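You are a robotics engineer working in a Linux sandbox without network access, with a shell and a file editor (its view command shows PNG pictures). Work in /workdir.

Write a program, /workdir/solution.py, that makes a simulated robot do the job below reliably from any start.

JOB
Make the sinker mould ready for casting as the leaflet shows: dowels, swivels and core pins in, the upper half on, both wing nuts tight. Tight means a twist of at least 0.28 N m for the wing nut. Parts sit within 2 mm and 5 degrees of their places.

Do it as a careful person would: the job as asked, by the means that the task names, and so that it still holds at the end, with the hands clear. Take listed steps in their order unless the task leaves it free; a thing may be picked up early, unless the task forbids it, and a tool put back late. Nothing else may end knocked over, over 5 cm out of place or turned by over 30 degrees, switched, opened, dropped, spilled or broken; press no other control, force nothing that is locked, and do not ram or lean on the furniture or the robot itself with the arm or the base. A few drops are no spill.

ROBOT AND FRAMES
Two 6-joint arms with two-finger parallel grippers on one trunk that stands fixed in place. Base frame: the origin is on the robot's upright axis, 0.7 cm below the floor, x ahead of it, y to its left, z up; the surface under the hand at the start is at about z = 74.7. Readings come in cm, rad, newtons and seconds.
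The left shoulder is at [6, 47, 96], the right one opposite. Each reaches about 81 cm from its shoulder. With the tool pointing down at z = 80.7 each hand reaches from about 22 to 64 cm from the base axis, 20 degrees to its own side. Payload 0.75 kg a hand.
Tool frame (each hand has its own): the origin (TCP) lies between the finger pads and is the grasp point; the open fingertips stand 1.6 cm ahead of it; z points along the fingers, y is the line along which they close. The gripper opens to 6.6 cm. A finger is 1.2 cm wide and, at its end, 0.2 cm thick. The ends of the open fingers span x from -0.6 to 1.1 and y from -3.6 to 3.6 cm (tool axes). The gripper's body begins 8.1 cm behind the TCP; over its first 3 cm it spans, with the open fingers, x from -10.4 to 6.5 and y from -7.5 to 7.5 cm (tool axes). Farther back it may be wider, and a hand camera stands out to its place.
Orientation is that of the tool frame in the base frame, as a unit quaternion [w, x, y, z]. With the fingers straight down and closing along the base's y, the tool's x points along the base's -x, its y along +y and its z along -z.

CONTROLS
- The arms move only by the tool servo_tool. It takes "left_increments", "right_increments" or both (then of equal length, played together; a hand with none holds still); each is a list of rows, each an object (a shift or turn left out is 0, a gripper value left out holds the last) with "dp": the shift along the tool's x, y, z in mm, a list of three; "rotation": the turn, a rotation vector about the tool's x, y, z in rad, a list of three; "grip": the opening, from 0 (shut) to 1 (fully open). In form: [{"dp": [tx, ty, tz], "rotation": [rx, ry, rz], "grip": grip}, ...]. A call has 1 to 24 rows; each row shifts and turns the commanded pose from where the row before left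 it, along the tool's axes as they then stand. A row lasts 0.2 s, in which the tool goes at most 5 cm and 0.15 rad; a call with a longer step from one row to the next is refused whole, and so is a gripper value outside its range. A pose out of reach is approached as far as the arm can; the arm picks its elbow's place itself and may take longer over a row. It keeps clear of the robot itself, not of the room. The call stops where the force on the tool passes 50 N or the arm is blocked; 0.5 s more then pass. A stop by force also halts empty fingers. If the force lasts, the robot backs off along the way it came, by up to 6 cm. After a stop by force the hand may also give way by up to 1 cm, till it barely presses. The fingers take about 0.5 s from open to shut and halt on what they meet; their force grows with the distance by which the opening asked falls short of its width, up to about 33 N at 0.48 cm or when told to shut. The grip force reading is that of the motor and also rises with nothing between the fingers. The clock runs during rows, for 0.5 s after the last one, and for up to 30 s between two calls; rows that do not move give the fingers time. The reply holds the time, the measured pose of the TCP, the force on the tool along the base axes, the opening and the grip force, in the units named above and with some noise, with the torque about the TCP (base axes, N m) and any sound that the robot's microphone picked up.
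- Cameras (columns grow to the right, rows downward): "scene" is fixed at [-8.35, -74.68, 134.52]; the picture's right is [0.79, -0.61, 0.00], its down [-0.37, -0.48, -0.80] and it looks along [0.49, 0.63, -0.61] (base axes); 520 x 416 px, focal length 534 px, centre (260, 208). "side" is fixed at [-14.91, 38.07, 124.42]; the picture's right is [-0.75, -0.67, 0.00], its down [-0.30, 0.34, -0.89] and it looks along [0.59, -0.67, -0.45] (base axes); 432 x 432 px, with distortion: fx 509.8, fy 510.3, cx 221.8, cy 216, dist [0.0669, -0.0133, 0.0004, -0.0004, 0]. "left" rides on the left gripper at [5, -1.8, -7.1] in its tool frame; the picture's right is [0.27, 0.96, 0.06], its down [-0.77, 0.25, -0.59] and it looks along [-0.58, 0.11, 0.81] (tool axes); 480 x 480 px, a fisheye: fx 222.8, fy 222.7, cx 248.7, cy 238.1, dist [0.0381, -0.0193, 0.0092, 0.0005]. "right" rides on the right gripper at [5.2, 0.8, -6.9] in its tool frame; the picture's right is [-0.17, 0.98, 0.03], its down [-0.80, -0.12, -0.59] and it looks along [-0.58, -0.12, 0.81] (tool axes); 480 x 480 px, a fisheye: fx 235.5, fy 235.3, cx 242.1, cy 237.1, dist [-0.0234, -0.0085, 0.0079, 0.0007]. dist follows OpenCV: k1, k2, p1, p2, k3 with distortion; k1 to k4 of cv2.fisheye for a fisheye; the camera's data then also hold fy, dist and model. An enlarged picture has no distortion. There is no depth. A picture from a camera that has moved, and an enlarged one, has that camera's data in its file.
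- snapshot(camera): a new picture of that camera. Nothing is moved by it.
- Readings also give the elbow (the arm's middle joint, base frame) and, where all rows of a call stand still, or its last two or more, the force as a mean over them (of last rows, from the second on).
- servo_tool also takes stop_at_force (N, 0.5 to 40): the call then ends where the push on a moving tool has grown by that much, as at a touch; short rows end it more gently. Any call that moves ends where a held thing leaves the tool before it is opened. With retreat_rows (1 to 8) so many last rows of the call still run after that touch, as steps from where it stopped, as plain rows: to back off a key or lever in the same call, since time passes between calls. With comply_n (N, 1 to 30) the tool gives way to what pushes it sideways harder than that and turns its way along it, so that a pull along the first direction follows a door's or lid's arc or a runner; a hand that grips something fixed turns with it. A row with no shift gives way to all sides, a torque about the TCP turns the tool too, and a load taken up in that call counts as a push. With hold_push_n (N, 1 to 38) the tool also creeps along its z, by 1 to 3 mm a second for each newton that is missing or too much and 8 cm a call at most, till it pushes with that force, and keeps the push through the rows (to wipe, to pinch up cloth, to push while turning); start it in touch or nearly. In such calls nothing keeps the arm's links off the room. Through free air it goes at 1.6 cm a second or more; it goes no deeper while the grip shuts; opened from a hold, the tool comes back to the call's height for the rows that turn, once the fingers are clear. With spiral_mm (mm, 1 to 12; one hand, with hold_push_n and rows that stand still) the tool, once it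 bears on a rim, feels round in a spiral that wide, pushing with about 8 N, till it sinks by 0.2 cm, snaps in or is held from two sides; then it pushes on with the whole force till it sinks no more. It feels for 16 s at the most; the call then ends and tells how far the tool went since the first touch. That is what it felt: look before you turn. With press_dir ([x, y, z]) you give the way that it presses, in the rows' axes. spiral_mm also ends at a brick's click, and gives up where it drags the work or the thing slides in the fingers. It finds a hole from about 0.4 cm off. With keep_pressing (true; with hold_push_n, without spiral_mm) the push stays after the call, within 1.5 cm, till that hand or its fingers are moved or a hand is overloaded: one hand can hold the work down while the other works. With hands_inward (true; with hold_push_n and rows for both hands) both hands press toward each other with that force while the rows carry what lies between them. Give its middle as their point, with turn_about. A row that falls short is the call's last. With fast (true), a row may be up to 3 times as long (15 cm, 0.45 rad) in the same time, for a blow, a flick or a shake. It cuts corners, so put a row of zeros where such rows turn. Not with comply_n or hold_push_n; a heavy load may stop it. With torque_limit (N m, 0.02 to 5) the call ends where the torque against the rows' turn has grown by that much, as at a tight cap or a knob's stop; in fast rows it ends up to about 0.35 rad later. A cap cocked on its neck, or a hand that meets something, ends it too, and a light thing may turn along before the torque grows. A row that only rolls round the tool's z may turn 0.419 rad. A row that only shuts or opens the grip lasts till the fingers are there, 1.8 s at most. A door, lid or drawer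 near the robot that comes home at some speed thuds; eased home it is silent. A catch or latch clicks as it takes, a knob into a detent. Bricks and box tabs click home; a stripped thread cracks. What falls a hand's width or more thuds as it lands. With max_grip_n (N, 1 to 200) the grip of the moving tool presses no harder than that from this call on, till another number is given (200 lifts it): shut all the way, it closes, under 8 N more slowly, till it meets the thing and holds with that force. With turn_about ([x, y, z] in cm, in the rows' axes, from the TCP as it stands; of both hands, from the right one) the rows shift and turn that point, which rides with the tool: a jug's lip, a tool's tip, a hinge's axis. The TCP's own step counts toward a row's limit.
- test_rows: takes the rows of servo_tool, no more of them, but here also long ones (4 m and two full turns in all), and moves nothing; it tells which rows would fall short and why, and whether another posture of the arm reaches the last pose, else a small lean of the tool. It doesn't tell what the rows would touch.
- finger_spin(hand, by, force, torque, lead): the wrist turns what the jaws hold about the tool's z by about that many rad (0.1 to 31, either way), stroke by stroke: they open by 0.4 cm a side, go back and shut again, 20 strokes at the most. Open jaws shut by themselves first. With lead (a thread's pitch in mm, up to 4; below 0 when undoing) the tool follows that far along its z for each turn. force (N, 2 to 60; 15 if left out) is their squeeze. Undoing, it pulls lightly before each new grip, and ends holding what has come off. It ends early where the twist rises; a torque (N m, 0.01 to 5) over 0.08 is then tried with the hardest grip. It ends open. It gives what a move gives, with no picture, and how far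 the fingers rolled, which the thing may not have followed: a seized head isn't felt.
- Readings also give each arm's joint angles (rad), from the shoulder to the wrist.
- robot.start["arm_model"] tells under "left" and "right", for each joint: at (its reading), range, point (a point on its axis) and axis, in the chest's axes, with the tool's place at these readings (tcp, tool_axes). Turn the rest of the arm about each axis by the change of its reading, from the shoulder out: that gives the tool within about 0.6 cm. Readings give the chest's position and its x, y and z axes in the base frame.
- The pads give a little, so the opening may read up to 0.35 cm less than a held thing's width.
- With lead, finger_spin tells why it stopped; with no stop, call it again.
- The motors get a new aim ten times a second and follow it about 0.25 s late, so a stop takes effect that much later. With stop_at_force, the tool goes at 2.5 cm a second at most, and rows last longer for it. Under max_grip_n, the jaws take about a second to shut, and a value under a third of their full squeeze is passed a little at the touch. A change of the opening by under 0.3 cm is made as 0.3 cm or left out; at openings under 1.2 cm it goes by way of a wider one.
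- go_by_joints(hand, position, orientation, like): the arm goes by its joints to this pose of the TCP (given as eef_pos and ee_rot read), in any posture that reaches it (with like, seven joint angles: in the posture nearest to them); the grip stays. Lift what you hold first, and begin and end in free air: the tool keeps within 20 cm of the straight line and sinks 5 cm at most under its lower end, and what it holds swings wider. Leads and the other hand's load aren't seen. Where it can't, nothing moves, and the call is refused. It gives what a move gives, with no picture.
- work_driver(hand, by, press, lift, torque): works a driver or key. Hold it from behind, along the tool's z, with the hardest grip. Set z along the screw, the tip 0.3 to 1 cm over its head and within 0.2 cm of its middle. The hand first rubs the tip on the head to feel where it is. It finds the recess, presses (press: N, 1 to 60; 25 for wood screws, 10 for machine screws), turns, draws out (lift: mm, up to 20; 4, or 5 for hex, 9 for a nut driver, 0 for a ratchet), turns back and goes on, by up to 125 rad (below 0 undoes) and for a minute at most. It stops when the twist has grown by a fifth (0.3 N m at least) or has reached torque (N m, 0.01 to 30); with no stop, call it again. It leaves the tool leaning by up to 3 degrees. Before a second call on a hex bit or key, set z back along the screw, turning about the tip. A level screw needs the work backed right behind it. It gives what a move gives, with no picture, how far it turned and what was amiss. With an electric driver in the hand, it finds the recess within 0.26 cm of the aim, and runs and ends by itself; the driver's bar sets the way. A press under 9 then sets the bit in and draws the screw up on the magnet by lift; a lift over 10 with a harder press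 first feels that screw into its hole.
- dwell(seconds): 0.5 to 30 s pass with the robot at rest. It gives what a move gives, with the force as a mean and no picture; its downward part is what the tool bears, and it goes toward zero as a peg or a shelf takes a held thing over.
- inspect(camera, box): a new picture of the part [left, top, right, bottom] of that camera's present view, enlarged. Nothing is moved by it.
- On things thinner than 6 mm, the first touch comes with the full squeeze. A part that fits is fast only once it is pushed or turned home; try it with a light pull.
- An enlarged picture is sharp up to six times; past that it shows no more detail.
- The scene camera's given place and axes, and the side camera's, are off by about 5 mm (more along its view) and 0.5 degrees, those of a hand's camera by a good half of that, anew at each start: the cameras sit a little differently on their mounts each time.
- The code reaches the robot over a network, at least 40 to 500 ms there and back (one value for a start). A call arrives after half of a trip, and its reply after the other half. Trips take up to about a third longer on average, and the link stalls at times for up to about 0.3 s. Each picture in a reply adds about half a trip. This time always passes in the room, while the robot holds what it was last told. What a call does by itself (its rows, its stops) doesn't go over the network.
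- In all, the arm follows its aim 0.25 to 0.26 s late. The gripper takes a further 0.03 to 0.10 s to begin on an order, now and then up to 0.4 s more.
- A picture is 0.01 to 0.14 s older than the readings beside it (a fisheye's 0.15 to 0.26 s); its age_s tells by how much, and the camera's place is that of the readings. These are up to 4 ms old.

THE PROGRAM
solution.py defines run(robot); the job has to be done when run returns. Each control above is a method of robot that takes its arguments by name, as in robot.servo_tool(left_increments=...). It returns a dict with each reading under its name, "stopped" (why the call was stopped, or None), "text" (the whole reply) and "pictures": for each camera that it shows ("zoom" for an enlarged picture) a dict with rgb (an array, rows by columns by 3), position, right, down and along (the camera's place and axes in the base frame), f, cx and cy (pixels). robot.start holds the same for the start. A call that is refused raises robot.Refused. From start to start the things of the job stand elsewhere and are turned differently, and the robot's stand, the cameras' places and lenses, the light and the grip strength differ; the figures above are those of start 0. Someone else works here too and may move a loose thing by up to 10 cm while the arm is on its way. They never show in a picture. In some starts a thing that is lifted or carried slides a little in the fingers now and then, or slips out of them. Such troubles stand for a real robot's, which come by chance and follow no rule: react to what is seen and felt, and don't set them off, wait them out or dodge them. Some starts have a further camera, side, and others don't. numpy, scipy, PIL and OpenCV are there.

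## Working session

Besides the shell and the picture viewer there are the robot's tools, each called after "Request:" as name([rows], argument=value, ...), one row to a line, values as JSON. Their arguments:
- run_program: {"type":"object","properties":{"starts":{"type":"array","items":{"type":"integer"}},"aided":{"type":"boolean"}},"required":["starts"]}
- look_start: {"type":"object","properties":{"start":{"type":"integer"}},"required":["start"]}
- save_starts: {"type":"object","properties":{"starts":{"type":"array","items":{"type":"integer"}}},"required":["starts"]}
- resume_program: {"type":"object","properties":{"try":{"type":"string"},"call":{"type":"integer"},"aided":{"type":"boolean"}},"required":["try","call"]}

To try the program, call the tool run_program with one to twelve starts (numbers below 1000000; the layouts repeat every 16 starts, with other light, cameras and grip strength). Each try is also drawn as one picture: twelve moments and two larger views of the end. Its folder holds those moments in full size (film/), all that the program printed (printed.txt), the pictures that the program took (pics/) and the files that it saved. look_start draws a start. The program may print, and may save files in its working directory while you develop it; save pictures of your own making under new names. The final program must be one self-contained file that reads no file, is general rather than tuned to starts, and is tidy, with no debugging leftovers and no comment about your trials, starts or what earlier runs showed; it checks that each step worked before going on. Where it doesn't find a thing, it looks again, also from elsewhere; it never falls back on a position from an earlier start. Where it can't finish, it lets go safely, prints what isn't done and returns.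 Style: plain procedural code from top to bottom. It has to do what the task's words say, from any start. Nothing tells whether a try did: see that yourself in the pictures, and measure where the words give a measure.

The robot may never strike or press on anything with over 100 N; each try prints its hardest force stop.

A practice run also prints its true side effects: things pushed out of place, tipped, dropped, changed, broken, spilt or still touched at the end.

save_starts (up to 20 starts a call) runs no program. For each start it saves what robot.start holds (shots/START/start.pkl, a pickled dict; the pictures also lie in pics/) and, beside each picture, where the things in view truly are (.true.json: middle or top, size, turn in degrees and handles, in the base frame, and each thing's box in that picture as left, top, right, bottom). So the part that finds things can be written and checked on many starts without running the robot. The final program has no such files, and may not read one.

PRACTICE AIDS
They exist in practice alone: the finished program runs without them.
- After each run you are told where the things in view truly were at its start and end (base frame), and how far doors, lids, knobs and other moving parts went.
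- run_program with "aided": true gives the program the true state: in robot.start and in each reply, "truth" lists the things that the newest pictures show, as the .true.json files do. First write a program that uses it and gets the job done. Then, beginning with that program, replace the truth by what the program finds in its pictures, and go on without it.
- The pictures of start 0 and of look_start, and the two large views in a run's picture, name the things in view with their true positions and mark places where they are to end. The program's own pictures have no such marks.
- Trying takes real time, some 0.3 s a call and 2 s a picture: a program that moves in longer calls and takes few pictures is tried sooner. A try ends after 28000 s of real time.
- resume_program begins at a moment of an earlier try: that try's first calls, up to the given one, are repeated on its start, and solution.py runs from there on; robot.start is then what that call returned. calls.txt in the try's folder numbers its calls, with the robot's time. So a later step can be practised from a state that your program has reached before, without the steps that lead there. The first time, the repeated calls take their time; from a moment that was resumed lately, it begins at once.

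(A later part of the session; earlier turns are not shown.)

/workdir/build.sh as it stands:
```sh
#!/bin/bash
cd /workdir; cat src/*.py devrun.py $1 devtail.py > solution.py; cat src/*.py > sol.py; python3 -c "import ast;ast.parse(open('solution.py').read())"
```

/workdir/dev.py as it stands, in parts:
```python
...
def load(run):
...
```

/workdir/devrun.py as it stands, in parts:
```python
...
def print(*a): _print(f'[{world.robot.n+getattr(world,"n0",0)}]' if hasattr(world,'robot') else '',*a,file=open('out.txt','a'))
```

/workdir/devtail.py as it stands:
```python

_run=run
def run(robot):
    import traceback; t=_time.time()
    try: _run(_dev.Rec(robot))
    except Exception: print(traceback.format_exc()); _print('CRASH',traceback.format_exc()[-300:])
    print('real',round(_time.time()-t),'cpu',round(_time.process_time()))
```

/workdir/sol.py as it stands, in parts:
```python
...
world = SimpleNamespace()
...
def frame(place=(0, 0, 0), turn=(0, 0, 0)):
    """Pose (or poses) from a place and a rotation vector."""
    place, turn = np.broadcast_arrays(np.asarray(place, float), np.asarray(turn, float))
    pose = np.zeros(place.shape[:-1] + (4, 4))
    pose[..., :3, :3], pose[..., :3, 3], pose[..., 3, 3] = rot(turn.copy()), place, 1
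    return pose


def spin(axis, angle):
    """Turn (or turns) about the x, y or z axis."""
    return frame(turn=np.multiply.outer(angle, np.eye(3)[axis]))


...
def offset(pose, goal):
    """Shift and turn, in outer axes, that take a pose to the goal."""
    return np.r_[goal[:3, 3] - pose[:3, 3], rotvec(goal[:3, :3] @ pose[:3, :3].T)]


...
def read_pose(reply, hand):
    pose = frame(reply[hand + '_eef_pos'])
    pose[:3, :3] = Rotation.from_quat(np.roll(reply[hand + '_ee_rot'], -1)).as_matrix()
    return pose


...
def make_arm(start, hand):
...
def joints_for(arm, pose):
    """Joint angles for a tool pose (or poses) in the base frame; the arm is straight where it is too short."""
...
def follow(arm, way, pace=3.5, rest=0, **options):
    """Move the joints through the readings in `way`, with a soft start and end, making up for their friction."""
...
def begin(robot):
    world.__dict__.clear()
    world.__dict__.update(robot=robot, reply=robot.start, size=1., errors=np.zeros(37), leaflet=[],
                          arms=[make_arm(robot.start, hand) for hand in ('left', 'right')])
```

```bash
cd /workdir && cat > t8.py <<'E'
import dev, numpy as np, sol, sys, glob
from sol import *
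np.set_printoptions(precision=1,suppress=True,linewidth=220,formatter={'float':lambda x:'%6.1f'%x})
L=dev.load('runs/008_start0'); hand='right'
arm=sol.make_arm(L[0][3],hand); P=sol.read_pose(L[0][3],hand); c0=q0=joints_for(arm,P)
for n,name,kw,r,dt in L:
    if name=='servo_tool' and hand+'_increments' in kw:
        for x in kw[hand+'_increments']: P=P@sol.frame(np.array(x['dp'])/10,x['rotation'])
        q=joints_for(arm,read_pose(r,hand)); c=joints_for(arm,P)
        if 190<n<228: print(n,len(kw[hand+'_increments']),'dc',np.clip((c-c0)*1e3,-99,99),'dq',np.clip((q-q0)*1e3,-99,99),'lead',(c-q)*1e3)
        c0,q0=c,q
E
python3 t8.py
```

```text
191 3 dc [   2.7    6.9   56.3    8.3  -67.1    0.0] dq [   5.6    5.0   45.3    6.0  -65.5   -1.0] lead [   1.3   -3.7   11.5   18.2   -8.4   -2.4]
192 2 dc [  -7.9   10.1   18.9    2.4  -21.6   -0.4] dq [  -1.0   16.3   12.7    4.7  -17.2   -0.5] lead [  -5.6   -9.9   17.7   16.0  -12.8   -2.3]
193 1 dc [  -1.7  -27.3    5.4   -5.9   -3.8    0.1] dq [  -2.1    0.3   14.7    1.1  -10.6    1.0] lead [  -5.1  -37.5    8.4    9.0   -6.0   -3.2]
194 1 dc [   0.2   -5.7  -16.9   -2.8   11.0   -0.7] dq [  -1.4    0.2  -17.6   -1.2   13.2   -0.5] lead [  -3.6  -43.4    9.2    7.5   -8.1   -3.4]
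195 1 dc [   0.0   -1.5    0.0    5.9    1.3   -1.6] dq [  -1.1   -4.3    3.1    0.0   -1.5   -3.0] lead [  -2.5  -40.5    6.1   13.4   -5.3   -2.0]
196 1 dc [   0.0    0.0    0.0    4.4    0.6   -0.0] dq [   0.5   -9.5    9.8    2.1   -7.2    0.1] lead [  -3.0  -31.0   -3.8   15.6    2.5   -2.2]
197 1 dc [   6.8   28.0   -3.1   -7.6    1.4    6.1] dq [   2.7    2.7  -10.1   -5.2    6.6    5.9] lead [   1.1   -5.7    3.2   13.3   -2.7   -2.0]
198 1 dc [  -5.5    3.8   15.4    4.9  -10.2   -6.9] dq [  -0.0    3.6    6.0    3.6   -4.8   -5.1] lead [  -4.4   -5.5   12.7   14.5   -8.0   -3.9]
199 1 dc [  -0.5    0.8    0.3   -6.2   -0.1    5.4] dq [  -3.1    5.0   -0.9    0.9    0.3    0.6] lead [  -1.8   -9.7   13.8    7.4   -8.4    0.9]
200 1 dc [   7.1  -25.4    0.9   -2.9   -0.3    0.9] dq [   2.4    2.4   -1.5   -8.5    3.8    5.2] lead [   2.9  -37.5   16.2   13.0  -12.5   -3.4]
201 10 dc [ -99.0  -99.0   99.0  -23.5  -99.0  -99.0] dq [ -99.0  -99.0   99.0  -21.8  -99.0  -99.0] lead [  -4.0   -4.8   19.2   11.3  -16.0   -4.6]
202 3 dc [  -2.3   28.3   38.3   -0.6  -56.8    0.3] dq [  -4.4   24.7   45.7    0.3  -60.2   -3.1] lead [  -2.0   -1.2   11.8   10.3  -12.7   -1.2]
203 2 dc [   7.1   14.6    6.2   -0.8  -21.3    6.7] dq [   2.8   15.3    4.7   -0.1  -20.2    8.0] lead [   2.3   -1.9   13.2    9.6  -13.8   -2.5]
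204 1 dc [  -0.0   -0.0   -0.0   -2.2    0.4   -7.4] dq [   0.7    0.7    9.9   -4.0   -9.9   -1.2] lead [   1.6   -2.7    3.2   11.4   -3.5   -8.7]
205 1 dc [  -6.2  -23.4  -17.1    6.9   13.4   -3.5] dq [   0.7   -0.6   -9.6   -1.7   12.6   -3.1] lead [  -5.2  -25.4   -4.3   20.0   -2.6   -9.1]
206 1 dc [  -1.7   -0.3    0.0    4.3   -8.2   -0.9] dq [  -2.1    0.3   -5.1   12.1    0.7   -6.5] lead [  -4.9  -26.0    0.8   12.2  -11.6   -3.5]
207 1 dc [   0.0    0.0    0.0  -10.0    8.9    8.7] dq [   0.2    0.6   -0.8   -4.2    0.9    4.1] lead [  -5.0  -26.5    1.7    6.4   -3.6    1.1]
208 1 dc [   0.1    0.0    0.0   -3.0    2.8    1.6] dq [  -0.3   -0.9   -0.5   -4.2    2.1    3.6] lead [  -4.7  -25.7    2.1    7.6   -2.9   -0.9]
209 1 dc [   0.2   -0.7   16.4    5.2  -12.3   -5.9] dq [  -0.2   -0.9    7.8    0.4   -4.9   -2.0] lead [  -4.3  -25.5   10.7   12.3  -10.3   -4.8]
210 1 dc [   0.0   -0.0   -0.0    1.7   -2.5   -0.8] dq [  -0.1    0.5   -0.3    0.0   -0.2   -0.1] lead [  -4.2  -26.1   11.0   14.0  -12.6   -5.4]
211 1 dc [   0.0   -0.4    0.0    2.0   -2.0   -0.9] dq [   0.2    0.9    2.5   -1.0   -9.3   -2.5] lead [  -4.3  -27.4    8.5   17.1   -5.2   -3.9]
212 24 dc [ -16.1   99.0  -99.0   42.4   99.0   99.0] dq [ -16.2   99.0  -99.0   48.1   99.0   99.0] lead [  -4.1    5.3   -7.8   11.3    4.3    8.3]
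213 2 dc [  -1.0   26.7  -23.2    2.5   14.8   99.0] dq [  -2.5   47.4  -53.6    5.2   35.3   99.0] lead [  -2.6  -15.3   22.6    8.6  -16.2    4.7]
214 3 dc [   6.4   -2.3   86.8  -12.2  -80.8   -4.7] dq [   2.3   -0.7   92.4  -14.4  -87.9    0.1] lead [   1.5  -16.9   16.9   10.8   -9.1   -0.2]
215 1 dc [  -5.9    4.7    5.6   10.5  -14.4   -2.8] dq [  -1.6   -0.1    1.8    8.6   -4.5   -2.7] lead [  -2.8  -12.1   20.7   12.7  -19.0   -0.3]
216 1 dc [   5.6    4.0    3.2   -5.8   -8.4   -0.1] dq [   0.2    1.1   11.9   -4.5  -23.8    1.1] lead [   2.6   -9.2   12.0   11.3   -3.5   -1.5]
217 1 dc [   0.3   -0.0   -0.0    6.4   11.6   -1.5] dq [   0.4   10.7  -16.9    7.0   27.5   -3.7] lead [   2.4  -19.9   28.9   10.7  -19.5    0.7]
218 1 dc [   0.1  -27.9    7.2   -8.0  -17.4    6.0] dq [   0.1    0.4    8.0   -7.3  -13.6    3.0] lead [   2.4  -48.2   28.1   10.0  -23.2    3.7]
219 1 dc [   0.0   -6.3    0.6    6.2    0.0   -4.4] dq [   0.1   -7.8    4.4    1.4   -6.5   -0.2] lead [   2.3  -46.7   24.3   14.8  -16.7   -0.5]
220 1 dc [  -0.0   -0.0   -0.0    0.9    8.1   -0.4] dq [  -0.0   -3.6    1.1    2.3    0.8   -0.2] lead [   2.4  -43.1   23.3   13.4   -9.4   -0.7]
221 1 dc [   0.0    0.0    0.0   -5.0    2.1   -0.1] dq [  -0.0    0.9    0.1   -0.6    2.9    1.8] lead [   2.4  -44.1   23.1    9.0  -10.2   -2.6]
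222 9 dc [ -99.0  -99.0   99.0   99.0  -99.0  -99.0] dq [ -99.0  -99.0   99.0   99.0  -99.0  -99.0] lead [  -3.4  -15.1    7.4   18.8   -8.0   -5.5]
223 3 dc [  -0.8   89.2    7.9   29.2  -47.0  -39.4] dq [  -0.8   69.0    5.7   31.8  -46.5  -33.8] lead [  -3.3    5.1    9.6   16.1   -8.4  -11.1]
224 2 dc [   0.1   19.0   11.3   10.3  -27.1  -24.4] dq [   0.0   18.7    9.3    6.8  -29.9  -16.2] lead [  -3.2    5.5   11.6   19.7   -5.6  -19.3]
225 1 dc [   0.0    0.3    1.7    3.3    8.5   -7.2] dq [  -1.7    2.5    3.0   15.0   -0.7  -21.9] lead [  -1.5    3.3   10.3    8.0    3.6   -4.7]
226 1 dc [  -0.0   -0.0   -0.0   -8.1    2.0    9.3] dq [   1.2   -0.2    3.5  -11.1    7.4    8.2] lead [  -2.7    3.5    6.8   11.0   -1.8   -3.6]
227 1 dc [   5.6  -23.7  -13.8   -0.2   -9.3    4.6] dq [   0.7   -0.6   -3.6    1.0   -6.1    5.4] lead [   2.2  -19.6   -3.4    9.9   -5.0   -4.4]
```

```bash
cd /workdir && cat > x2.py <<'E'
def run(robot):
    begin(robot); arm=world.arms[1]; world.base=np.eye(4)
    follow(arm,joints_for(arm,frame([45,-25,92])@spin(1,np.pi))[None])
    def row(dp=(0,0,0),r=(0,0,0),n=1,**k): world.reply=robot.servo_tool(right_increments=[{'dp':list(dp),'rotation':list(r)}]*n,**k)
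    for i in range(12): row()
    for i in range(4): row(n=6)
    for i in range(4): robot.dwell(seconds=2)
    for ax in (0,1,2):
        for sg in (1,-1):
            for i in range(16): row(np.eye(3)[ax]*sg*(.5 if ax<2 else 1.5))
    for i in range(8): row(r=(0,.003,0))
    r=world.reply; p=np.array(r['right_eef_pos']); q=r['right_ee_rot']
    for i in range(12):
        try: robot.go_by_joints(hand='right',position=list(p+[0,0,-.15*max(i-3,0)]),orientation=q)
        except robot.Refused as e: print(e)
E
./build.sh x2.py; cat > t8.py <<'E'
import dev, numpy as np, sol, sys, glob
from sol import *
np.set_printoptions(precision=1,suppress=True,linewidth=220,formatter={'float':lambda x:'%5.1f'%x})
L=dev.load(sys.argv[1]); hand='right'; lo,hi=int(sys.argv[2]),int(sys.argv[3])
arm=sol.make_arm(L[0][3],hand); P0=M0=P=sol.read_pose(L[0][3],hand); c0=q0=joints_for(arm,P); S=[10,10,10,1e3,1e3,1e3]
for n,name,kw,r,dt in L:
    if hand+'_eef_pos' in r:
        for x in kw.get(hand+'_increments',[]): P=P@sol.frame(np.array(x['dp'])/10,x['rotation'])
        M=read_pose(r,hand); q=joints_for(arm,M); c=joints_for(arm,P)
        if lo<=n<=hi: print(n,name[:2],(offset(P0,P)*S)[:3],'d',offset(M0,M)*S,'dq',np.clip((q-q0)*1e3,-99,99),'lead',offset(M,P)*S)
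        c0,q0,P0,M0=c,q,P,M
E
```

```text
(no output)
```

Request:
run_program(starts=[0], aided=true)

```text
start 0: the program ran to its end; ended at 118 s after 137 calls; force stops 0; side effects: none; picture: runs/009_start0/film.png
truly, at the start (base frame, cm): upper mould half middle [39.0, 8.0, 75.5], turned 17.0 degrees; black dowel pin middle [32.4, -3.9, 76.1], turned -64.0 degrees; black dowel pin middle [45.1, -43.2, 76.1], turned -10.0 degrees; brass swivel middle [32.4, -8.0, 75.1], turned 121.0 degrees; brass swivel middle [39.0, 2.5, 75.1], turned -68.0 degrees; brass swivel middle [44.6, -25.8, 75.1], turned 66.0 degrees; red core pin middle [40.9, -30.7, 75.3], turned -97.0 degrees; red core pin middle [33.3, -47.1, 75.3], turned 170.0 degrees; wing nut middle [33.0, -12.7, 75.6], turned 6.0 degrees; wing nut middle [36.2, -41.1, 75.6], turned 156.0 degrees; dowel block middle [47.8, -33.5, 75.3], turned -137.0 degrees; red hook tin middle [36.9, -66.7, 75.5], turned -58.0 degrees; leaflet middle [68.4, -22.9, 87.9], turned -88.0 degrees
truly, at the end (base frame, cm): upper mould half middle [39.0, 8.0, 75.5], turned 17.0 degrees; black dowel pin middle [32.4, -3.9, 76.1], turned -64.0 degrees; black dowel pin middle [45.1, -43.2, 76.1], turned -10.0 degrees; brass swivel middle [32.4, -8.0, 75.1], turned 121.0 degrees; brass swivel middle [39.0, 2.5, 75.1], turned -68.0 degrees; brass swivel middle [44.6, -25.8, 75.1], turned 66.0 degrees; red core pin middle [40.9, -30.7, 75.3], turned -97.0 degrees; red core pin middle [33.3, -47.1, 75.3], turned 170.0 degrees; wing nut middle [33.0, -12.7, 75.6], turned 6.0 degrees; wing nut middle [36.2, -41.1, 75.6], turned 156.0 degrees; dowel block middle [47.8, -33.5, 75.3], turned -137.0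 degrees; leaflet middle [68.4, -22.9, 87.9], turned -88.0 degrees
```

```bash
cd /workdir && python3 t8.py 9 1 52;  python3 t8.py 9 117 140
```

```text
1 se [ 78.8 154.3 -170.0] d [ 77.8 153.2 -171.0  -4.0  -8.0   0.1] dq [ 99.0  99.0 -91.2  -3.2 -99.0  99.0] lead [  1.0   1.1   1.0  10.2  -4.1  -0.7]
2 se [  0.0   0.0   0.0] d [  0.2   0.0  -0.1   2.0   0.0  -0.0] dq [ -1.0   0.0   0.3   1.8  -1.3  -1.6] lead [  0.8   1.1   1.1   8.2  -4.1  -0.7]
3 se [  0.0   0.0   0.0] d [  0.0   0.0   0.0   0.0   0.0   0.0] dq [  0.0   0.0   0.0   0.0   0.0   0.0] lead [  0.8   1.1   1.1   8.2  -4.1  -0.7]
4 se [  0.0   0.0   0.0] d [  0.0   0.1   0.0   0.0   0.0   0.0] dq [  0.2   0.2  -0.2   0.0   0.1   0.2] lead [  0.8   1.0   1.1   8.2  -4.1  -0.7]
5 se [  0.0   0.0   0.0] d [  0.0   0.0   0.0   0.0   0.0   0.0] dq [  0.0   0.0   0.0   0.0   0.0   0.0] lead [  0.8   1.0   1.1   8.2  -4.1  -0.7]
6 se [  0.0   0.0   0.0] d [  0.0   0.0   0.0   0.0   0.0   0.0] dq [  0.0   0.0   0.0   0.0   0.0   0.0] lead [  0.8   1.0   1.1   8.2  -4.1  -0.7]
7 se [  0.0   0.0   0.0] d [  0.0   0.0   0.0   0.0   0.0   0.0] dq [  0.0   0.0   0.0   0.0   0.0   0.0] lead [  0.8   1.0   1.1   8.2  -4.1  -0.7]
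8 se [  0.0   0.0   0.0] d [  0.0   0.0   0.0   0.0   0.0   0.0] dq [  0.0   0.0   0.0   0.0   0.0   0.0] lead [  0.8   1.0   1.1   8.2  -4.1  -0.7]
9 se [  0.0   0.0   0.0] d [  0.0   0.0   0.0   0.0   0.0   0.0] dq [  0.0   0.0   0.0   0.0   0.0   0.0] lead [  0.8   1.0   1.1   8.2  -4.1  -0.7]
10 se [  0.0   0.0   0.0] d [  0.0   0.0   0.0   0.0   0.0   0.0] dq [  0.0   0.0   0.0   0.0   0.0   0.0] lead [  0.8   1.0   1.1   8.2  -4.1  -0.7]
11 se [  0.0   0.0   0.0] d [  0.0   0.0   0.0   0.0   0.0   0.0] dq [  0.0   0.0   0.0   0.0   0.0   0.0] lead [  0.8   1.0   1.1   8.2  -4.1  -0.7]
12 se [  0.0   0.0   0.0] d [  0.0   0.0   0.0   0.0   0.0   0.0] dq [  0.0   0.0   0.0   0.0   0.0   0.0] lead [  0.8   1.0   1.1   8.2  -4.1  -0.7]
13 se [  0.0   0.0   0.0] d [  0.0   0.0   0.0   0.0   0.0   0.0] dq [  0.0   0.0   0.0   0.0   0.0   0.0] lead [  0.8   1.0   1.1   8.2  -4.1  -0.7]
14 se [  0.0   0.0   0.0] d [  0.0   0.0   0.0   0.0   0.0   0.0] dq [  0.0   0.0   0.0   0.0   0.0   0.0] lead [  0.8   1.0   1.1   8.2  -4.1  -0.7]
15 se [  0.0   0.0   0.0] d [  0.0   0.0   0.0   0.0   0.0   0.0] dq [  0.0   0.0   0.0   0.0   0.0   0.0] lead [  0.8   1.0   1.1   8.2  -4.1  -0.7]
16 se [  0.0   0.0   0.0] d [  0.0   0.0   0.0   0.0   0.0   0.0] dq [  0.0   0.0   0.0   0.0   0.0   0.0] lead [  0.8   1.0   1.1   8.2  -4.1  -0.7]
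17 se [  0.0   0.0   0.0] d [  0.0   0.0   0.0   0.0   0.0   0.0] dq [  0.0   0.0   0.0   0.0   0.0   0.0] lead [  0.8   1.0   1.1   8.2  -4.1  -0.7]
18 dw [  0.0   0.0   0.0] d [  0.0   0.0   0.0   0.0   0.0   0.0] dq [  0.0   0.0   0.0   0.0   0.0   0.0] lead [  0.8   1.0   1.1   8.2  -4.1  -0.7]
19 dw [  0.0   0.0   0.0] d [  0.0   0.0   0.0   0.0   0.0   0.0] dq [  0.0   0.0   0.0   0.0   0.0   0.0] lead [  0.8   1.0   1.1   8.2  -4.1  -0.7]
20 dw [  0.0   0.0   0.0] d [  0.0   0.0   0.0   0.0   0.0   0.0] dq [  0.0   0.0   0.0   0.0   0.0   0.0] lead [  0.8   1.0   1.1   8.2  -4.1  -0.7]
21 dw [  0.0   0.0   0.0] d [  0.1   0.0   0.0   0.0   0.0   0.0] dq [ -0.1   0.3  -0.4  -0.0   0.2  -0.1] lead [  0.7   1.0   1.1   8.2  -4.1  -0.7]
22 se [ -0.5   0.0   0.0] d [  0.1   0.1   0.0   0.0   0.0   0.0] dq [  0.1   0.4  -0.7   0.0   0.3   0.1] lead [  0.1   0.9   1.1   8.2  -4.1  -0.7]
23 se [ -0.5   0.0   0.0] d [  0.2  -0.1   0.1   0.0  -2.0   0.0] dq [  0.0  -0.8   0.9  -1.1  -1.9   0.4] lead [ -0.6   1.0   1.0   8.2  -2.1  -0.7]
24 se [ -0.5   0.0   0.0] d [  0.0   0.0   0.0   0.0   0.0   0.0] dq [  0.0   0.0   0.0   0.0   0.0   0.0] lead [ -1.1   1.0   1.0   8.2  -2.1  -0.7]
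25 se [ -0.5   0.0   0.0] d [  0.0   0.0  -0.4   0.0   0.0   0.0] dq [  0.0   0.5   0.7  -0.0  -1.1   0.0] lead [ -1.6   1.0   1.4   8.2  -2.1  -0.7]
26 se [ -0.5   0.0   0.0] d [  0.0   0.0   0.0   0.0   0.0   0.0] dq [  0.0   0.0   0.0   0.0   0.0   0.0] lead [ -2.1   1.0   1.4   8.2  -2.1  -0.7]
27 se [ -0.5   0.0   0.0] d [  0.0   0.0   0.0   0.0   0.0   0.0] dq [  0.0   0.0   0.0   0.0   0.0   0.0] lead [ -2.6   1.0   1.4   8.2  -2.1  -0.7]
28 se [ -0.5   0.0   0.0] d [ -0.4   0.3  -0.3  -0.0  -0.0  -2.0] dq [  1.0  -0.3   1.5   0.0  -1.2   3.0] lead [ -2.7   0.7   1.8   8.2  -2.1   1.3]
29 se [ -0.5   0.0   0.0] d [ -0.7   0.0  -0.6   0.0   2.0  -0.0] dq [  0.3  -0.1   2.4   1.1  -0.5  -0.0] lead [ -2.5   0.7   2.4   8.2  -4.1   1.3]
30 se [ -0.5   0.0   0.0] d [ -0.8  -0.1  -0.6  -2.0   0.0   0.0] dq [  1.5  -1.0   3.8  -1.8  -1.7   2.1] lead [ -2.2   0.8   3.0  10.2  -4.1   1.3]
31 se [ -0.5   0.0   0.0] d [ -0.3   0.2  -1.1   0.0   2.0  -0.0] dq [  0.3   1.9   1.0   1.1  -1.1  -0.1] lead [ -2.4   0.6   4.1  10.2  -6.1   1.3]
32 se [ -0.5   0.0   0.0] d [ -0.7  -0.5  -0.4  -2.0   0.0   0.0] dq [  0.6  -1.6   4.0  -1.8  -1.4   1.2] lead [ -2.2   1.1   4.5  12.2  -6.1   1.3]
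33 se [ -0.5   0.0   0.0] d [ -1.4  -0.6  -2.3  -2.0   4.0  -0.0] dq [  0.3   0.8   7.0   0.3  -3.3   0.2] lead [ -1.3   1.7   6.8  14.2 -10.1   1.3]
34 se [ -0.5   0.0   0.0] d [ -0.4  -0.2  -0.5   0.0   2.0  -0.0] dq [ -0.4   0.3   1.3   1.1   0.1  -0.7] lead [ -1.4   1.9   7.3  14.2 -12.1   1.3]
35 se [ -0.5   0.0   0.0] d [ -0.5  -0.3  -1.3  -2.0   0.0   0.0] dq [  0.7   0.4   4.1  -1.8  -3.4   1.4] lead [ -1.4   2.2   8.6  16.2 -12.1   1.3]
36 se [ -0.5   0.0   0.0] d [  0.0   0.0   0.0   0.0   0.0   0.0] dq [  0.0   0.0   0.0   0.0   0.0   0.0] lead [ -1.9   2.2   8.6  16.2 -12.1   1.3]
37 se [ -0.5   0.0   0.0] d [  0.0   0.0   0.0   0.0   0.0   0.0] dq [  0.0   0.0   0.0   0.0   0.0   0.0] lead [ -2.4   2.2   8.6  16.2 -12.1   1.3]
38 se [  0.5  -0.0  -0.0] d [ -0.1   0.3   0.0   0.0   0.0   0.0] dq [  0.7   0.2  -0.3   0.0   0.1   0.7] lead [ -1.8   1.9   8.6  16.2 -12.1   1.3]
39 se [  0.5  -0.0  -0.0] d [  0.0   0.0   0.0   0.0   0.0   0.0] dq [  0.0   0.0   0.0   0.0   0.0   0.0] lead [ -1.3   1.9   8.6  16.2 -12.1   1.3]
40 se [  0.5  -0.0  -0.0] d [  0.0   0.0   0.0   0.0   0.0   0.0] dq [  0.0   0.0   0.0   0.0   0.0   0.0] lead [ -0.8   1.9   8.6  16.2 -12.1   1.3]
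41 se [  0.5  -0.0  -0.0] d [  0.0   0.0   0.0   0.0   0.0   0.0] dq [  0.0   0.0   0.0   0.0   0.0   0.0] lead [ -0.3   1.9   8.6  16.2 -12.1   1.3]
42 se [  0.5  -0.0  -0.0] d [  0.0   0.0   0.0   0.0   0.0   0.0] dq [  0.0   0.0   0.0   0.0   0.0   0.0] lead [  0.2   1.9   8.6  16.2 -12.1   1.3]
43 se [  0.5  -0.0  -0.0] d [  0.0   0.0   0.0   0.0   0.0   0.0] dq [  0.0   0.0   0.0   0.0   0.0   0.0] lead [  0.7   1.9   8.6  16.2 -12.1   1.3]
44 se [  0.5  -0.0  -0.0] d [  0.0   0.0   0.0   0.0   0.0   0.0] dq [  0.0   0.0   0.0   0.0   0.0   0.0] lead [  1.2   1.9   8.6  16.2 -12.1   1.3]
45 se [  0.5  -0.0  -0.0] d [  0.0   0.0   0.0   0.0   0.0   0.0] dq [  0.0   0.0   0.0   0.0   0.0   0.0] lead [  1.7   1.9   8.6  16.2 -12.1   1.3]
46 se [  0.5  -0.0  -0.0] d [  1.0   0.5   1.3   2.0  -2.0   0.0] dq [ -0.5   0.2  -5.0   0.8   2.1  -0.8] lead [  1.2   1.4   7.3  14.2 -10.1   1.3]
47 se [  0.5  -0.0  -0.0] d [  0.0   0.1   0.0   0.0   0.0   0.0] dq [  0.2   0.2  -0.2   0.0   0.1   0.2] lead [  1.7   1.3   7.2  14.2 -10.1   1.3]
48 se [  0.5  -0.0  -0.0] d [  0.3   0.1   0.4   2.0  -0.0  -0.0] dq [ -0.9  -0.1  -1.2   1.8   0.4  -1.6] lead [  1.9   1.2   6.8  12.2 -10.1   1.3]
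49 se [  0.5  -0.0  -0.0] d [  0.6   0.3   0.8  -0.0  -4.0   0.0] dq [  0.8  -1.0  -1.2  -2.1  -1.2   1.5] lead [  1.8   0.9   6.0  12.2  -6.1   1.3]
50 se [  0.5  -0.0  -0.0] d [  0.0   0.0   0.0   0.0   0.0   0.0] dq [  0.0   0.0   0.0   0.0   0.0   0.0] lead [  2.3   0.9   6.0  12.2  -6.1   1.3]
51 se [  0.5  -0.0  -0.0] d [  1.7   0.0   1.4   4.0  -2.0   2.0] dq [ -3.0   0.6  -6.0   2.6   1.6  -5.9] lead [  1.1   0.9   4.6   8.2  -4.1  -0.7]
52 se [  0.5  -0.0  -0.0] d [  0.0   0.0   0.0   0.0   0.0   0.0] dq [  0.0   0.0   0.0   0.0   0.0   0.0] lead [  1.6   0.9   4.6   8.2  -4.1  -0.7]
117 se [  0.0  -0.0   1.5] d [  0.8   0.3   1.5   0.0   0.0   0.0] dq [ -0.3   0.8  -6.7   0.0   5.9  -0.3] lead [  1.1   1.2  11.7  18.2 -18.1  -0.7]
118 se [  0.0   0.0   0.0] d [ -0.1   0.4   1.3   2.0  -0.0  -0.0] dq [  0.1  -1.8  -1.7   1.8   2.5  -0.5] lead [  1.2   0.8  10.4  16.2 -15.1  -0.7]
119 se [  0.0   0.0   0.0] d [  0.3   0.4   1.0   0.0   2.0   2.0] dq [  0.0   1.4  -5.7   1.0   6.1  -2.4] lead [  0.9   0.4   9.4  16.1 -14.1  -2.7]
120 se [  0.0   0.0   0.0] d [  0.1  -0.1   0.0   0.0   0.0   0.0] dq [ -0.3   0.1  -0.2  -0.0   0.1  -0.3] lead [  0.8   0.5   9.4  16.1 -11.1  -2.7]
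121 se [  0.0   0.0   0.0] d [  0.0  -0.1   0.0   0.0   0.0   0.0] dq [ -0.2  -0.2   0.3  -0.0  -0.1  -0.2] lead [  0.8   0.6   9.4  16.1  -8.1  -2.8]
122 se [  0.0   0.0   0.0] d [ -0.2  -0.3   2.1  -4.0   4.0   2.0] dq [  0.3  -0.0  -7.3  -1.6  12.8  -1.2] lead [  1.0   0.9   7.3  20.1  -9.1  -4.8]
123 se [  0.0   0.0   0.0] d [  0.7   0.7   1.1   2.0  -2.0  -0.0] dq [  0.2   0.0  -4.0   0.8   1.2  -0.0] lead [  0.3   0.2   6.2  18.1  -4.1  -4.8]
124 se [  0.0   0.0   0.0] d [ -0.4   0.3   1.4   5.9   8.0  -6.1] dq [ -3.1   0.3  -5.4   9.6   9.1  -0.2] lead [  0.7  -0.1   4.8  12.2  -9.1   1.2]
125 se [  0.0   0.0   0.0] d [  0.3   0.2   0.3   0.0  -2.0   2.0] dq [  0.5  -0.3  -0.6  -1.1  -0.8  -1.2] lead [  0.4  -0.3   4.5  12.2  -4.1  -0.8]
126 go [  0.0   0.0   0.0] d [ -0.8  -0.4  -2.2  -4.0   6.0   0.0] dq [  0.3   4.3   1.0  -0.5   1.9   0.5] lead [  1.2   0.1   6.7  16.2 -10.1  -0.9]
127 go [  0.0   0.0   0.0] d [ -0.1   0.0  -0.1   0.0   0.0   0.0] dq [  0.1  -0.2   0.6   0.0  -0.5   0.1] lead [  1.3   0.1   6.8  16.2 -10.1  -0.9]
128 go [  0.0   0.0   0.0] d [  0.0   0.0   0.0   0.0   0.0   0.0] dq [  0.0   0.0   0.0   0.0   0.0   0.0] lead [  1.3   0.1   6.8  16.2 -10.1  -0.9]
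129 go [  0.0   0.0   0.0] d [  0.0   0.0   0.0   0.0   0.0   0.0] dq [  0.0   0.0   0.0   0.0   0.0   0.0] lead [  1.3   0.1   6.8  16.2 -10.1  -0.9]
130 go [  0.0   0.0   0.0] d [ -0.2  -0.1  -1.4  -0.0   2.0  -0.0] dq [ -0.4   2.0   1.7   1.0  -2.0  -0.7] lead [  1.5   0.2   8.2  16.2 -12.1  -0.9]
131 go [  0.0   0.0   0.0] d [  0.0  -0.1  -1.4   0.0   0.0   0.0] dq [ -0.2   1.5   2.6  -0.0  -4.1  -0.2] lead [  1.5   0.3   9.6  16.2 -12.1  -0.9]
132 go [  0.0   0.0   0.0] d [ -0.4   0.0  -1.2   0.0   0.0   0.0] dq [  0.4   0.3   3.8   0.0  -4.1   0.4] lead [  1.9   0.3  10.8  16.2 -12.1  -0.9]
133 go [  0.0   0.0   0.0] d [  0.0  -0.1  -2.9  -2.0   4.0   0.0] dq [ -0.3   6.2   0.4   0.2  -2.1  -0.4] lead [  1.9   0.4  13.7  18.2 -16.1  -0.9]
134 go [  0.0   0.0   0.0] d [  0.5   0.3  -0.5   2.0  -4.0  -0.0] dq [  0.1  -0.4   2.3  -0.2  -6.4   0.2] lead [  1.4   0.1  14.2  16.2 -12.1  -0.9]
135 go [  0.0   0.0   0.0] d [ -0.1  -0.3  -1.2   0.0   0.0   0.0] dq [ -0.5   0.7   3.1  -0.0  -3.8  -0.5] lead [  1.5   0.4  15.4  16.2 -12.1  -0.9]
136 go [  0.0   0.0   0.0] d [ -0.4   0.0  -2.6  -2.0   2.0   0.0] dq [  0.8   3.9   3.1  -0.8  -4.2   1.0] lead [  1.9   0.4  18.0  18.2 -14.1  -0.9]
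137 go [  0.0   0.0   0.0] d [  0.5   0.3  -0.5   2.0  -2.0  -0.0] dq [ -0.3   0.7   0.5   0.8  -4.0  -0.6] lead [  1.4   0.1  18.5  16.2 -12.1  -0.9]
```

```bash
cd /workdir && cat > x2.py <<'E'
def run(robot):
    begin(robot); arm=world.arms[1]; world.base=np.eye(4)
    follow(arm,joints_for(arm,frame([48,-15,92])@spin(1,np.pi))[None])
    def row(dp=(0,0,0),r=(0,0,0),n=1,**k): world.reply=robot.servo_tool(right_increments=[{'dp':list(dp),'rotation':list(r)}]*n,**k)
    for i in range(14): row((.002,0,0))
    for i in range(6): row((.002,0,0),n=12)
    for i in range(14): row((.1*(-1)**i,0,0))
    r=world.reply; p=np.array(r['right_eef_pos']); q=r['right_ee_rot']
    for i in range(24): robot.go_by_joints(hand='right',position=list(p+[-.05*i,0,0]),orientation=q)
    for i in range(20): row((.5,0,0),stop_at_force=30)
    for i in range(20): row((.05,0,0),n=10)
E
./build.sh x2.py
```

```text
(no output)
```

Request:
run_program(starts=[0], aided=true)

```text
start 0: the program ran to its end; ended at 128 s after 99 calls; force stops 0; side effects: none; picture: runs/010_start0/film.png
truly, at the start (base frame, cm): upper mould half middle [39.0, 8.0, 75.5], turned 17.0 degrees; black dowel pin middle [32.4, -3.9, 76.1], turned -64.0 degrees; black dowel pin middle [45.1, -43.2, 76.1], turned -10.0 degrees; brass swivel middle [32.4, -8.0, 75.1], turned 121.0 degrees; brass swivel middle [39.0, 2.5, 75.1], turned -68.0 degrees; brass swivel middle [44.6, -25.8, 75.1], turned 66.0 degrees; red core pin middle [40.9, -30.7, 75.3], turned -97.0 degrees; red core pin middle [33.3, -47.1, 75.3], turned 170.0 degrees; wing nut middle [33.0, -12.7, 75.6], turned 6.0 degrees; wing nut middle [36.2, -41.1, 75.6], turned 156.0 degrees; dowel block middle [47.8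, -33.5, 75.3], turned -137.0 degrees; red hook tin middle [36.9, -66.7, 75.5], turned -58.0 degrees; leaflet middle [68.4, -22.9, 87.9], turned -88.0 degrees
truly, at the end (base frame, cm): upper mould half middle [39.0, 8.0, 75.5], turned 17.0 degrees; black dowel pin middle [32.4, -3.9, 76.1], turned -64.0 degrees; black dowel pin middle [45.1, -43.2, 76.1], turned -10.0 degrees; brass swivel middle [32.4, -8.0, 75.1], turned 121.0 degrees; brass swivel middle [39.0, 2.5, 75.1], turned -68.0 degrees; brass swivel middle [44.6, -25.8, 75.1], turned 66.0 degrees; red core pin middle [40.9, -30.7, 75.3], turned -97.0 degrees; red core pin middle [33.3, -47.1, 75.3], turned 170.0 degrees; wing nut middle [33.0, -12.7, 75.6], turned 6.0 degrees; wing nut middle [36.2, -41.1, 75.6], turned 156.0 degrees; dowel block middle [47.8, -33.5, 75.3], turned -137.0 degrees; leaflet middle [68.4, -22.9, 87.9], turned -88.0 degrees
```

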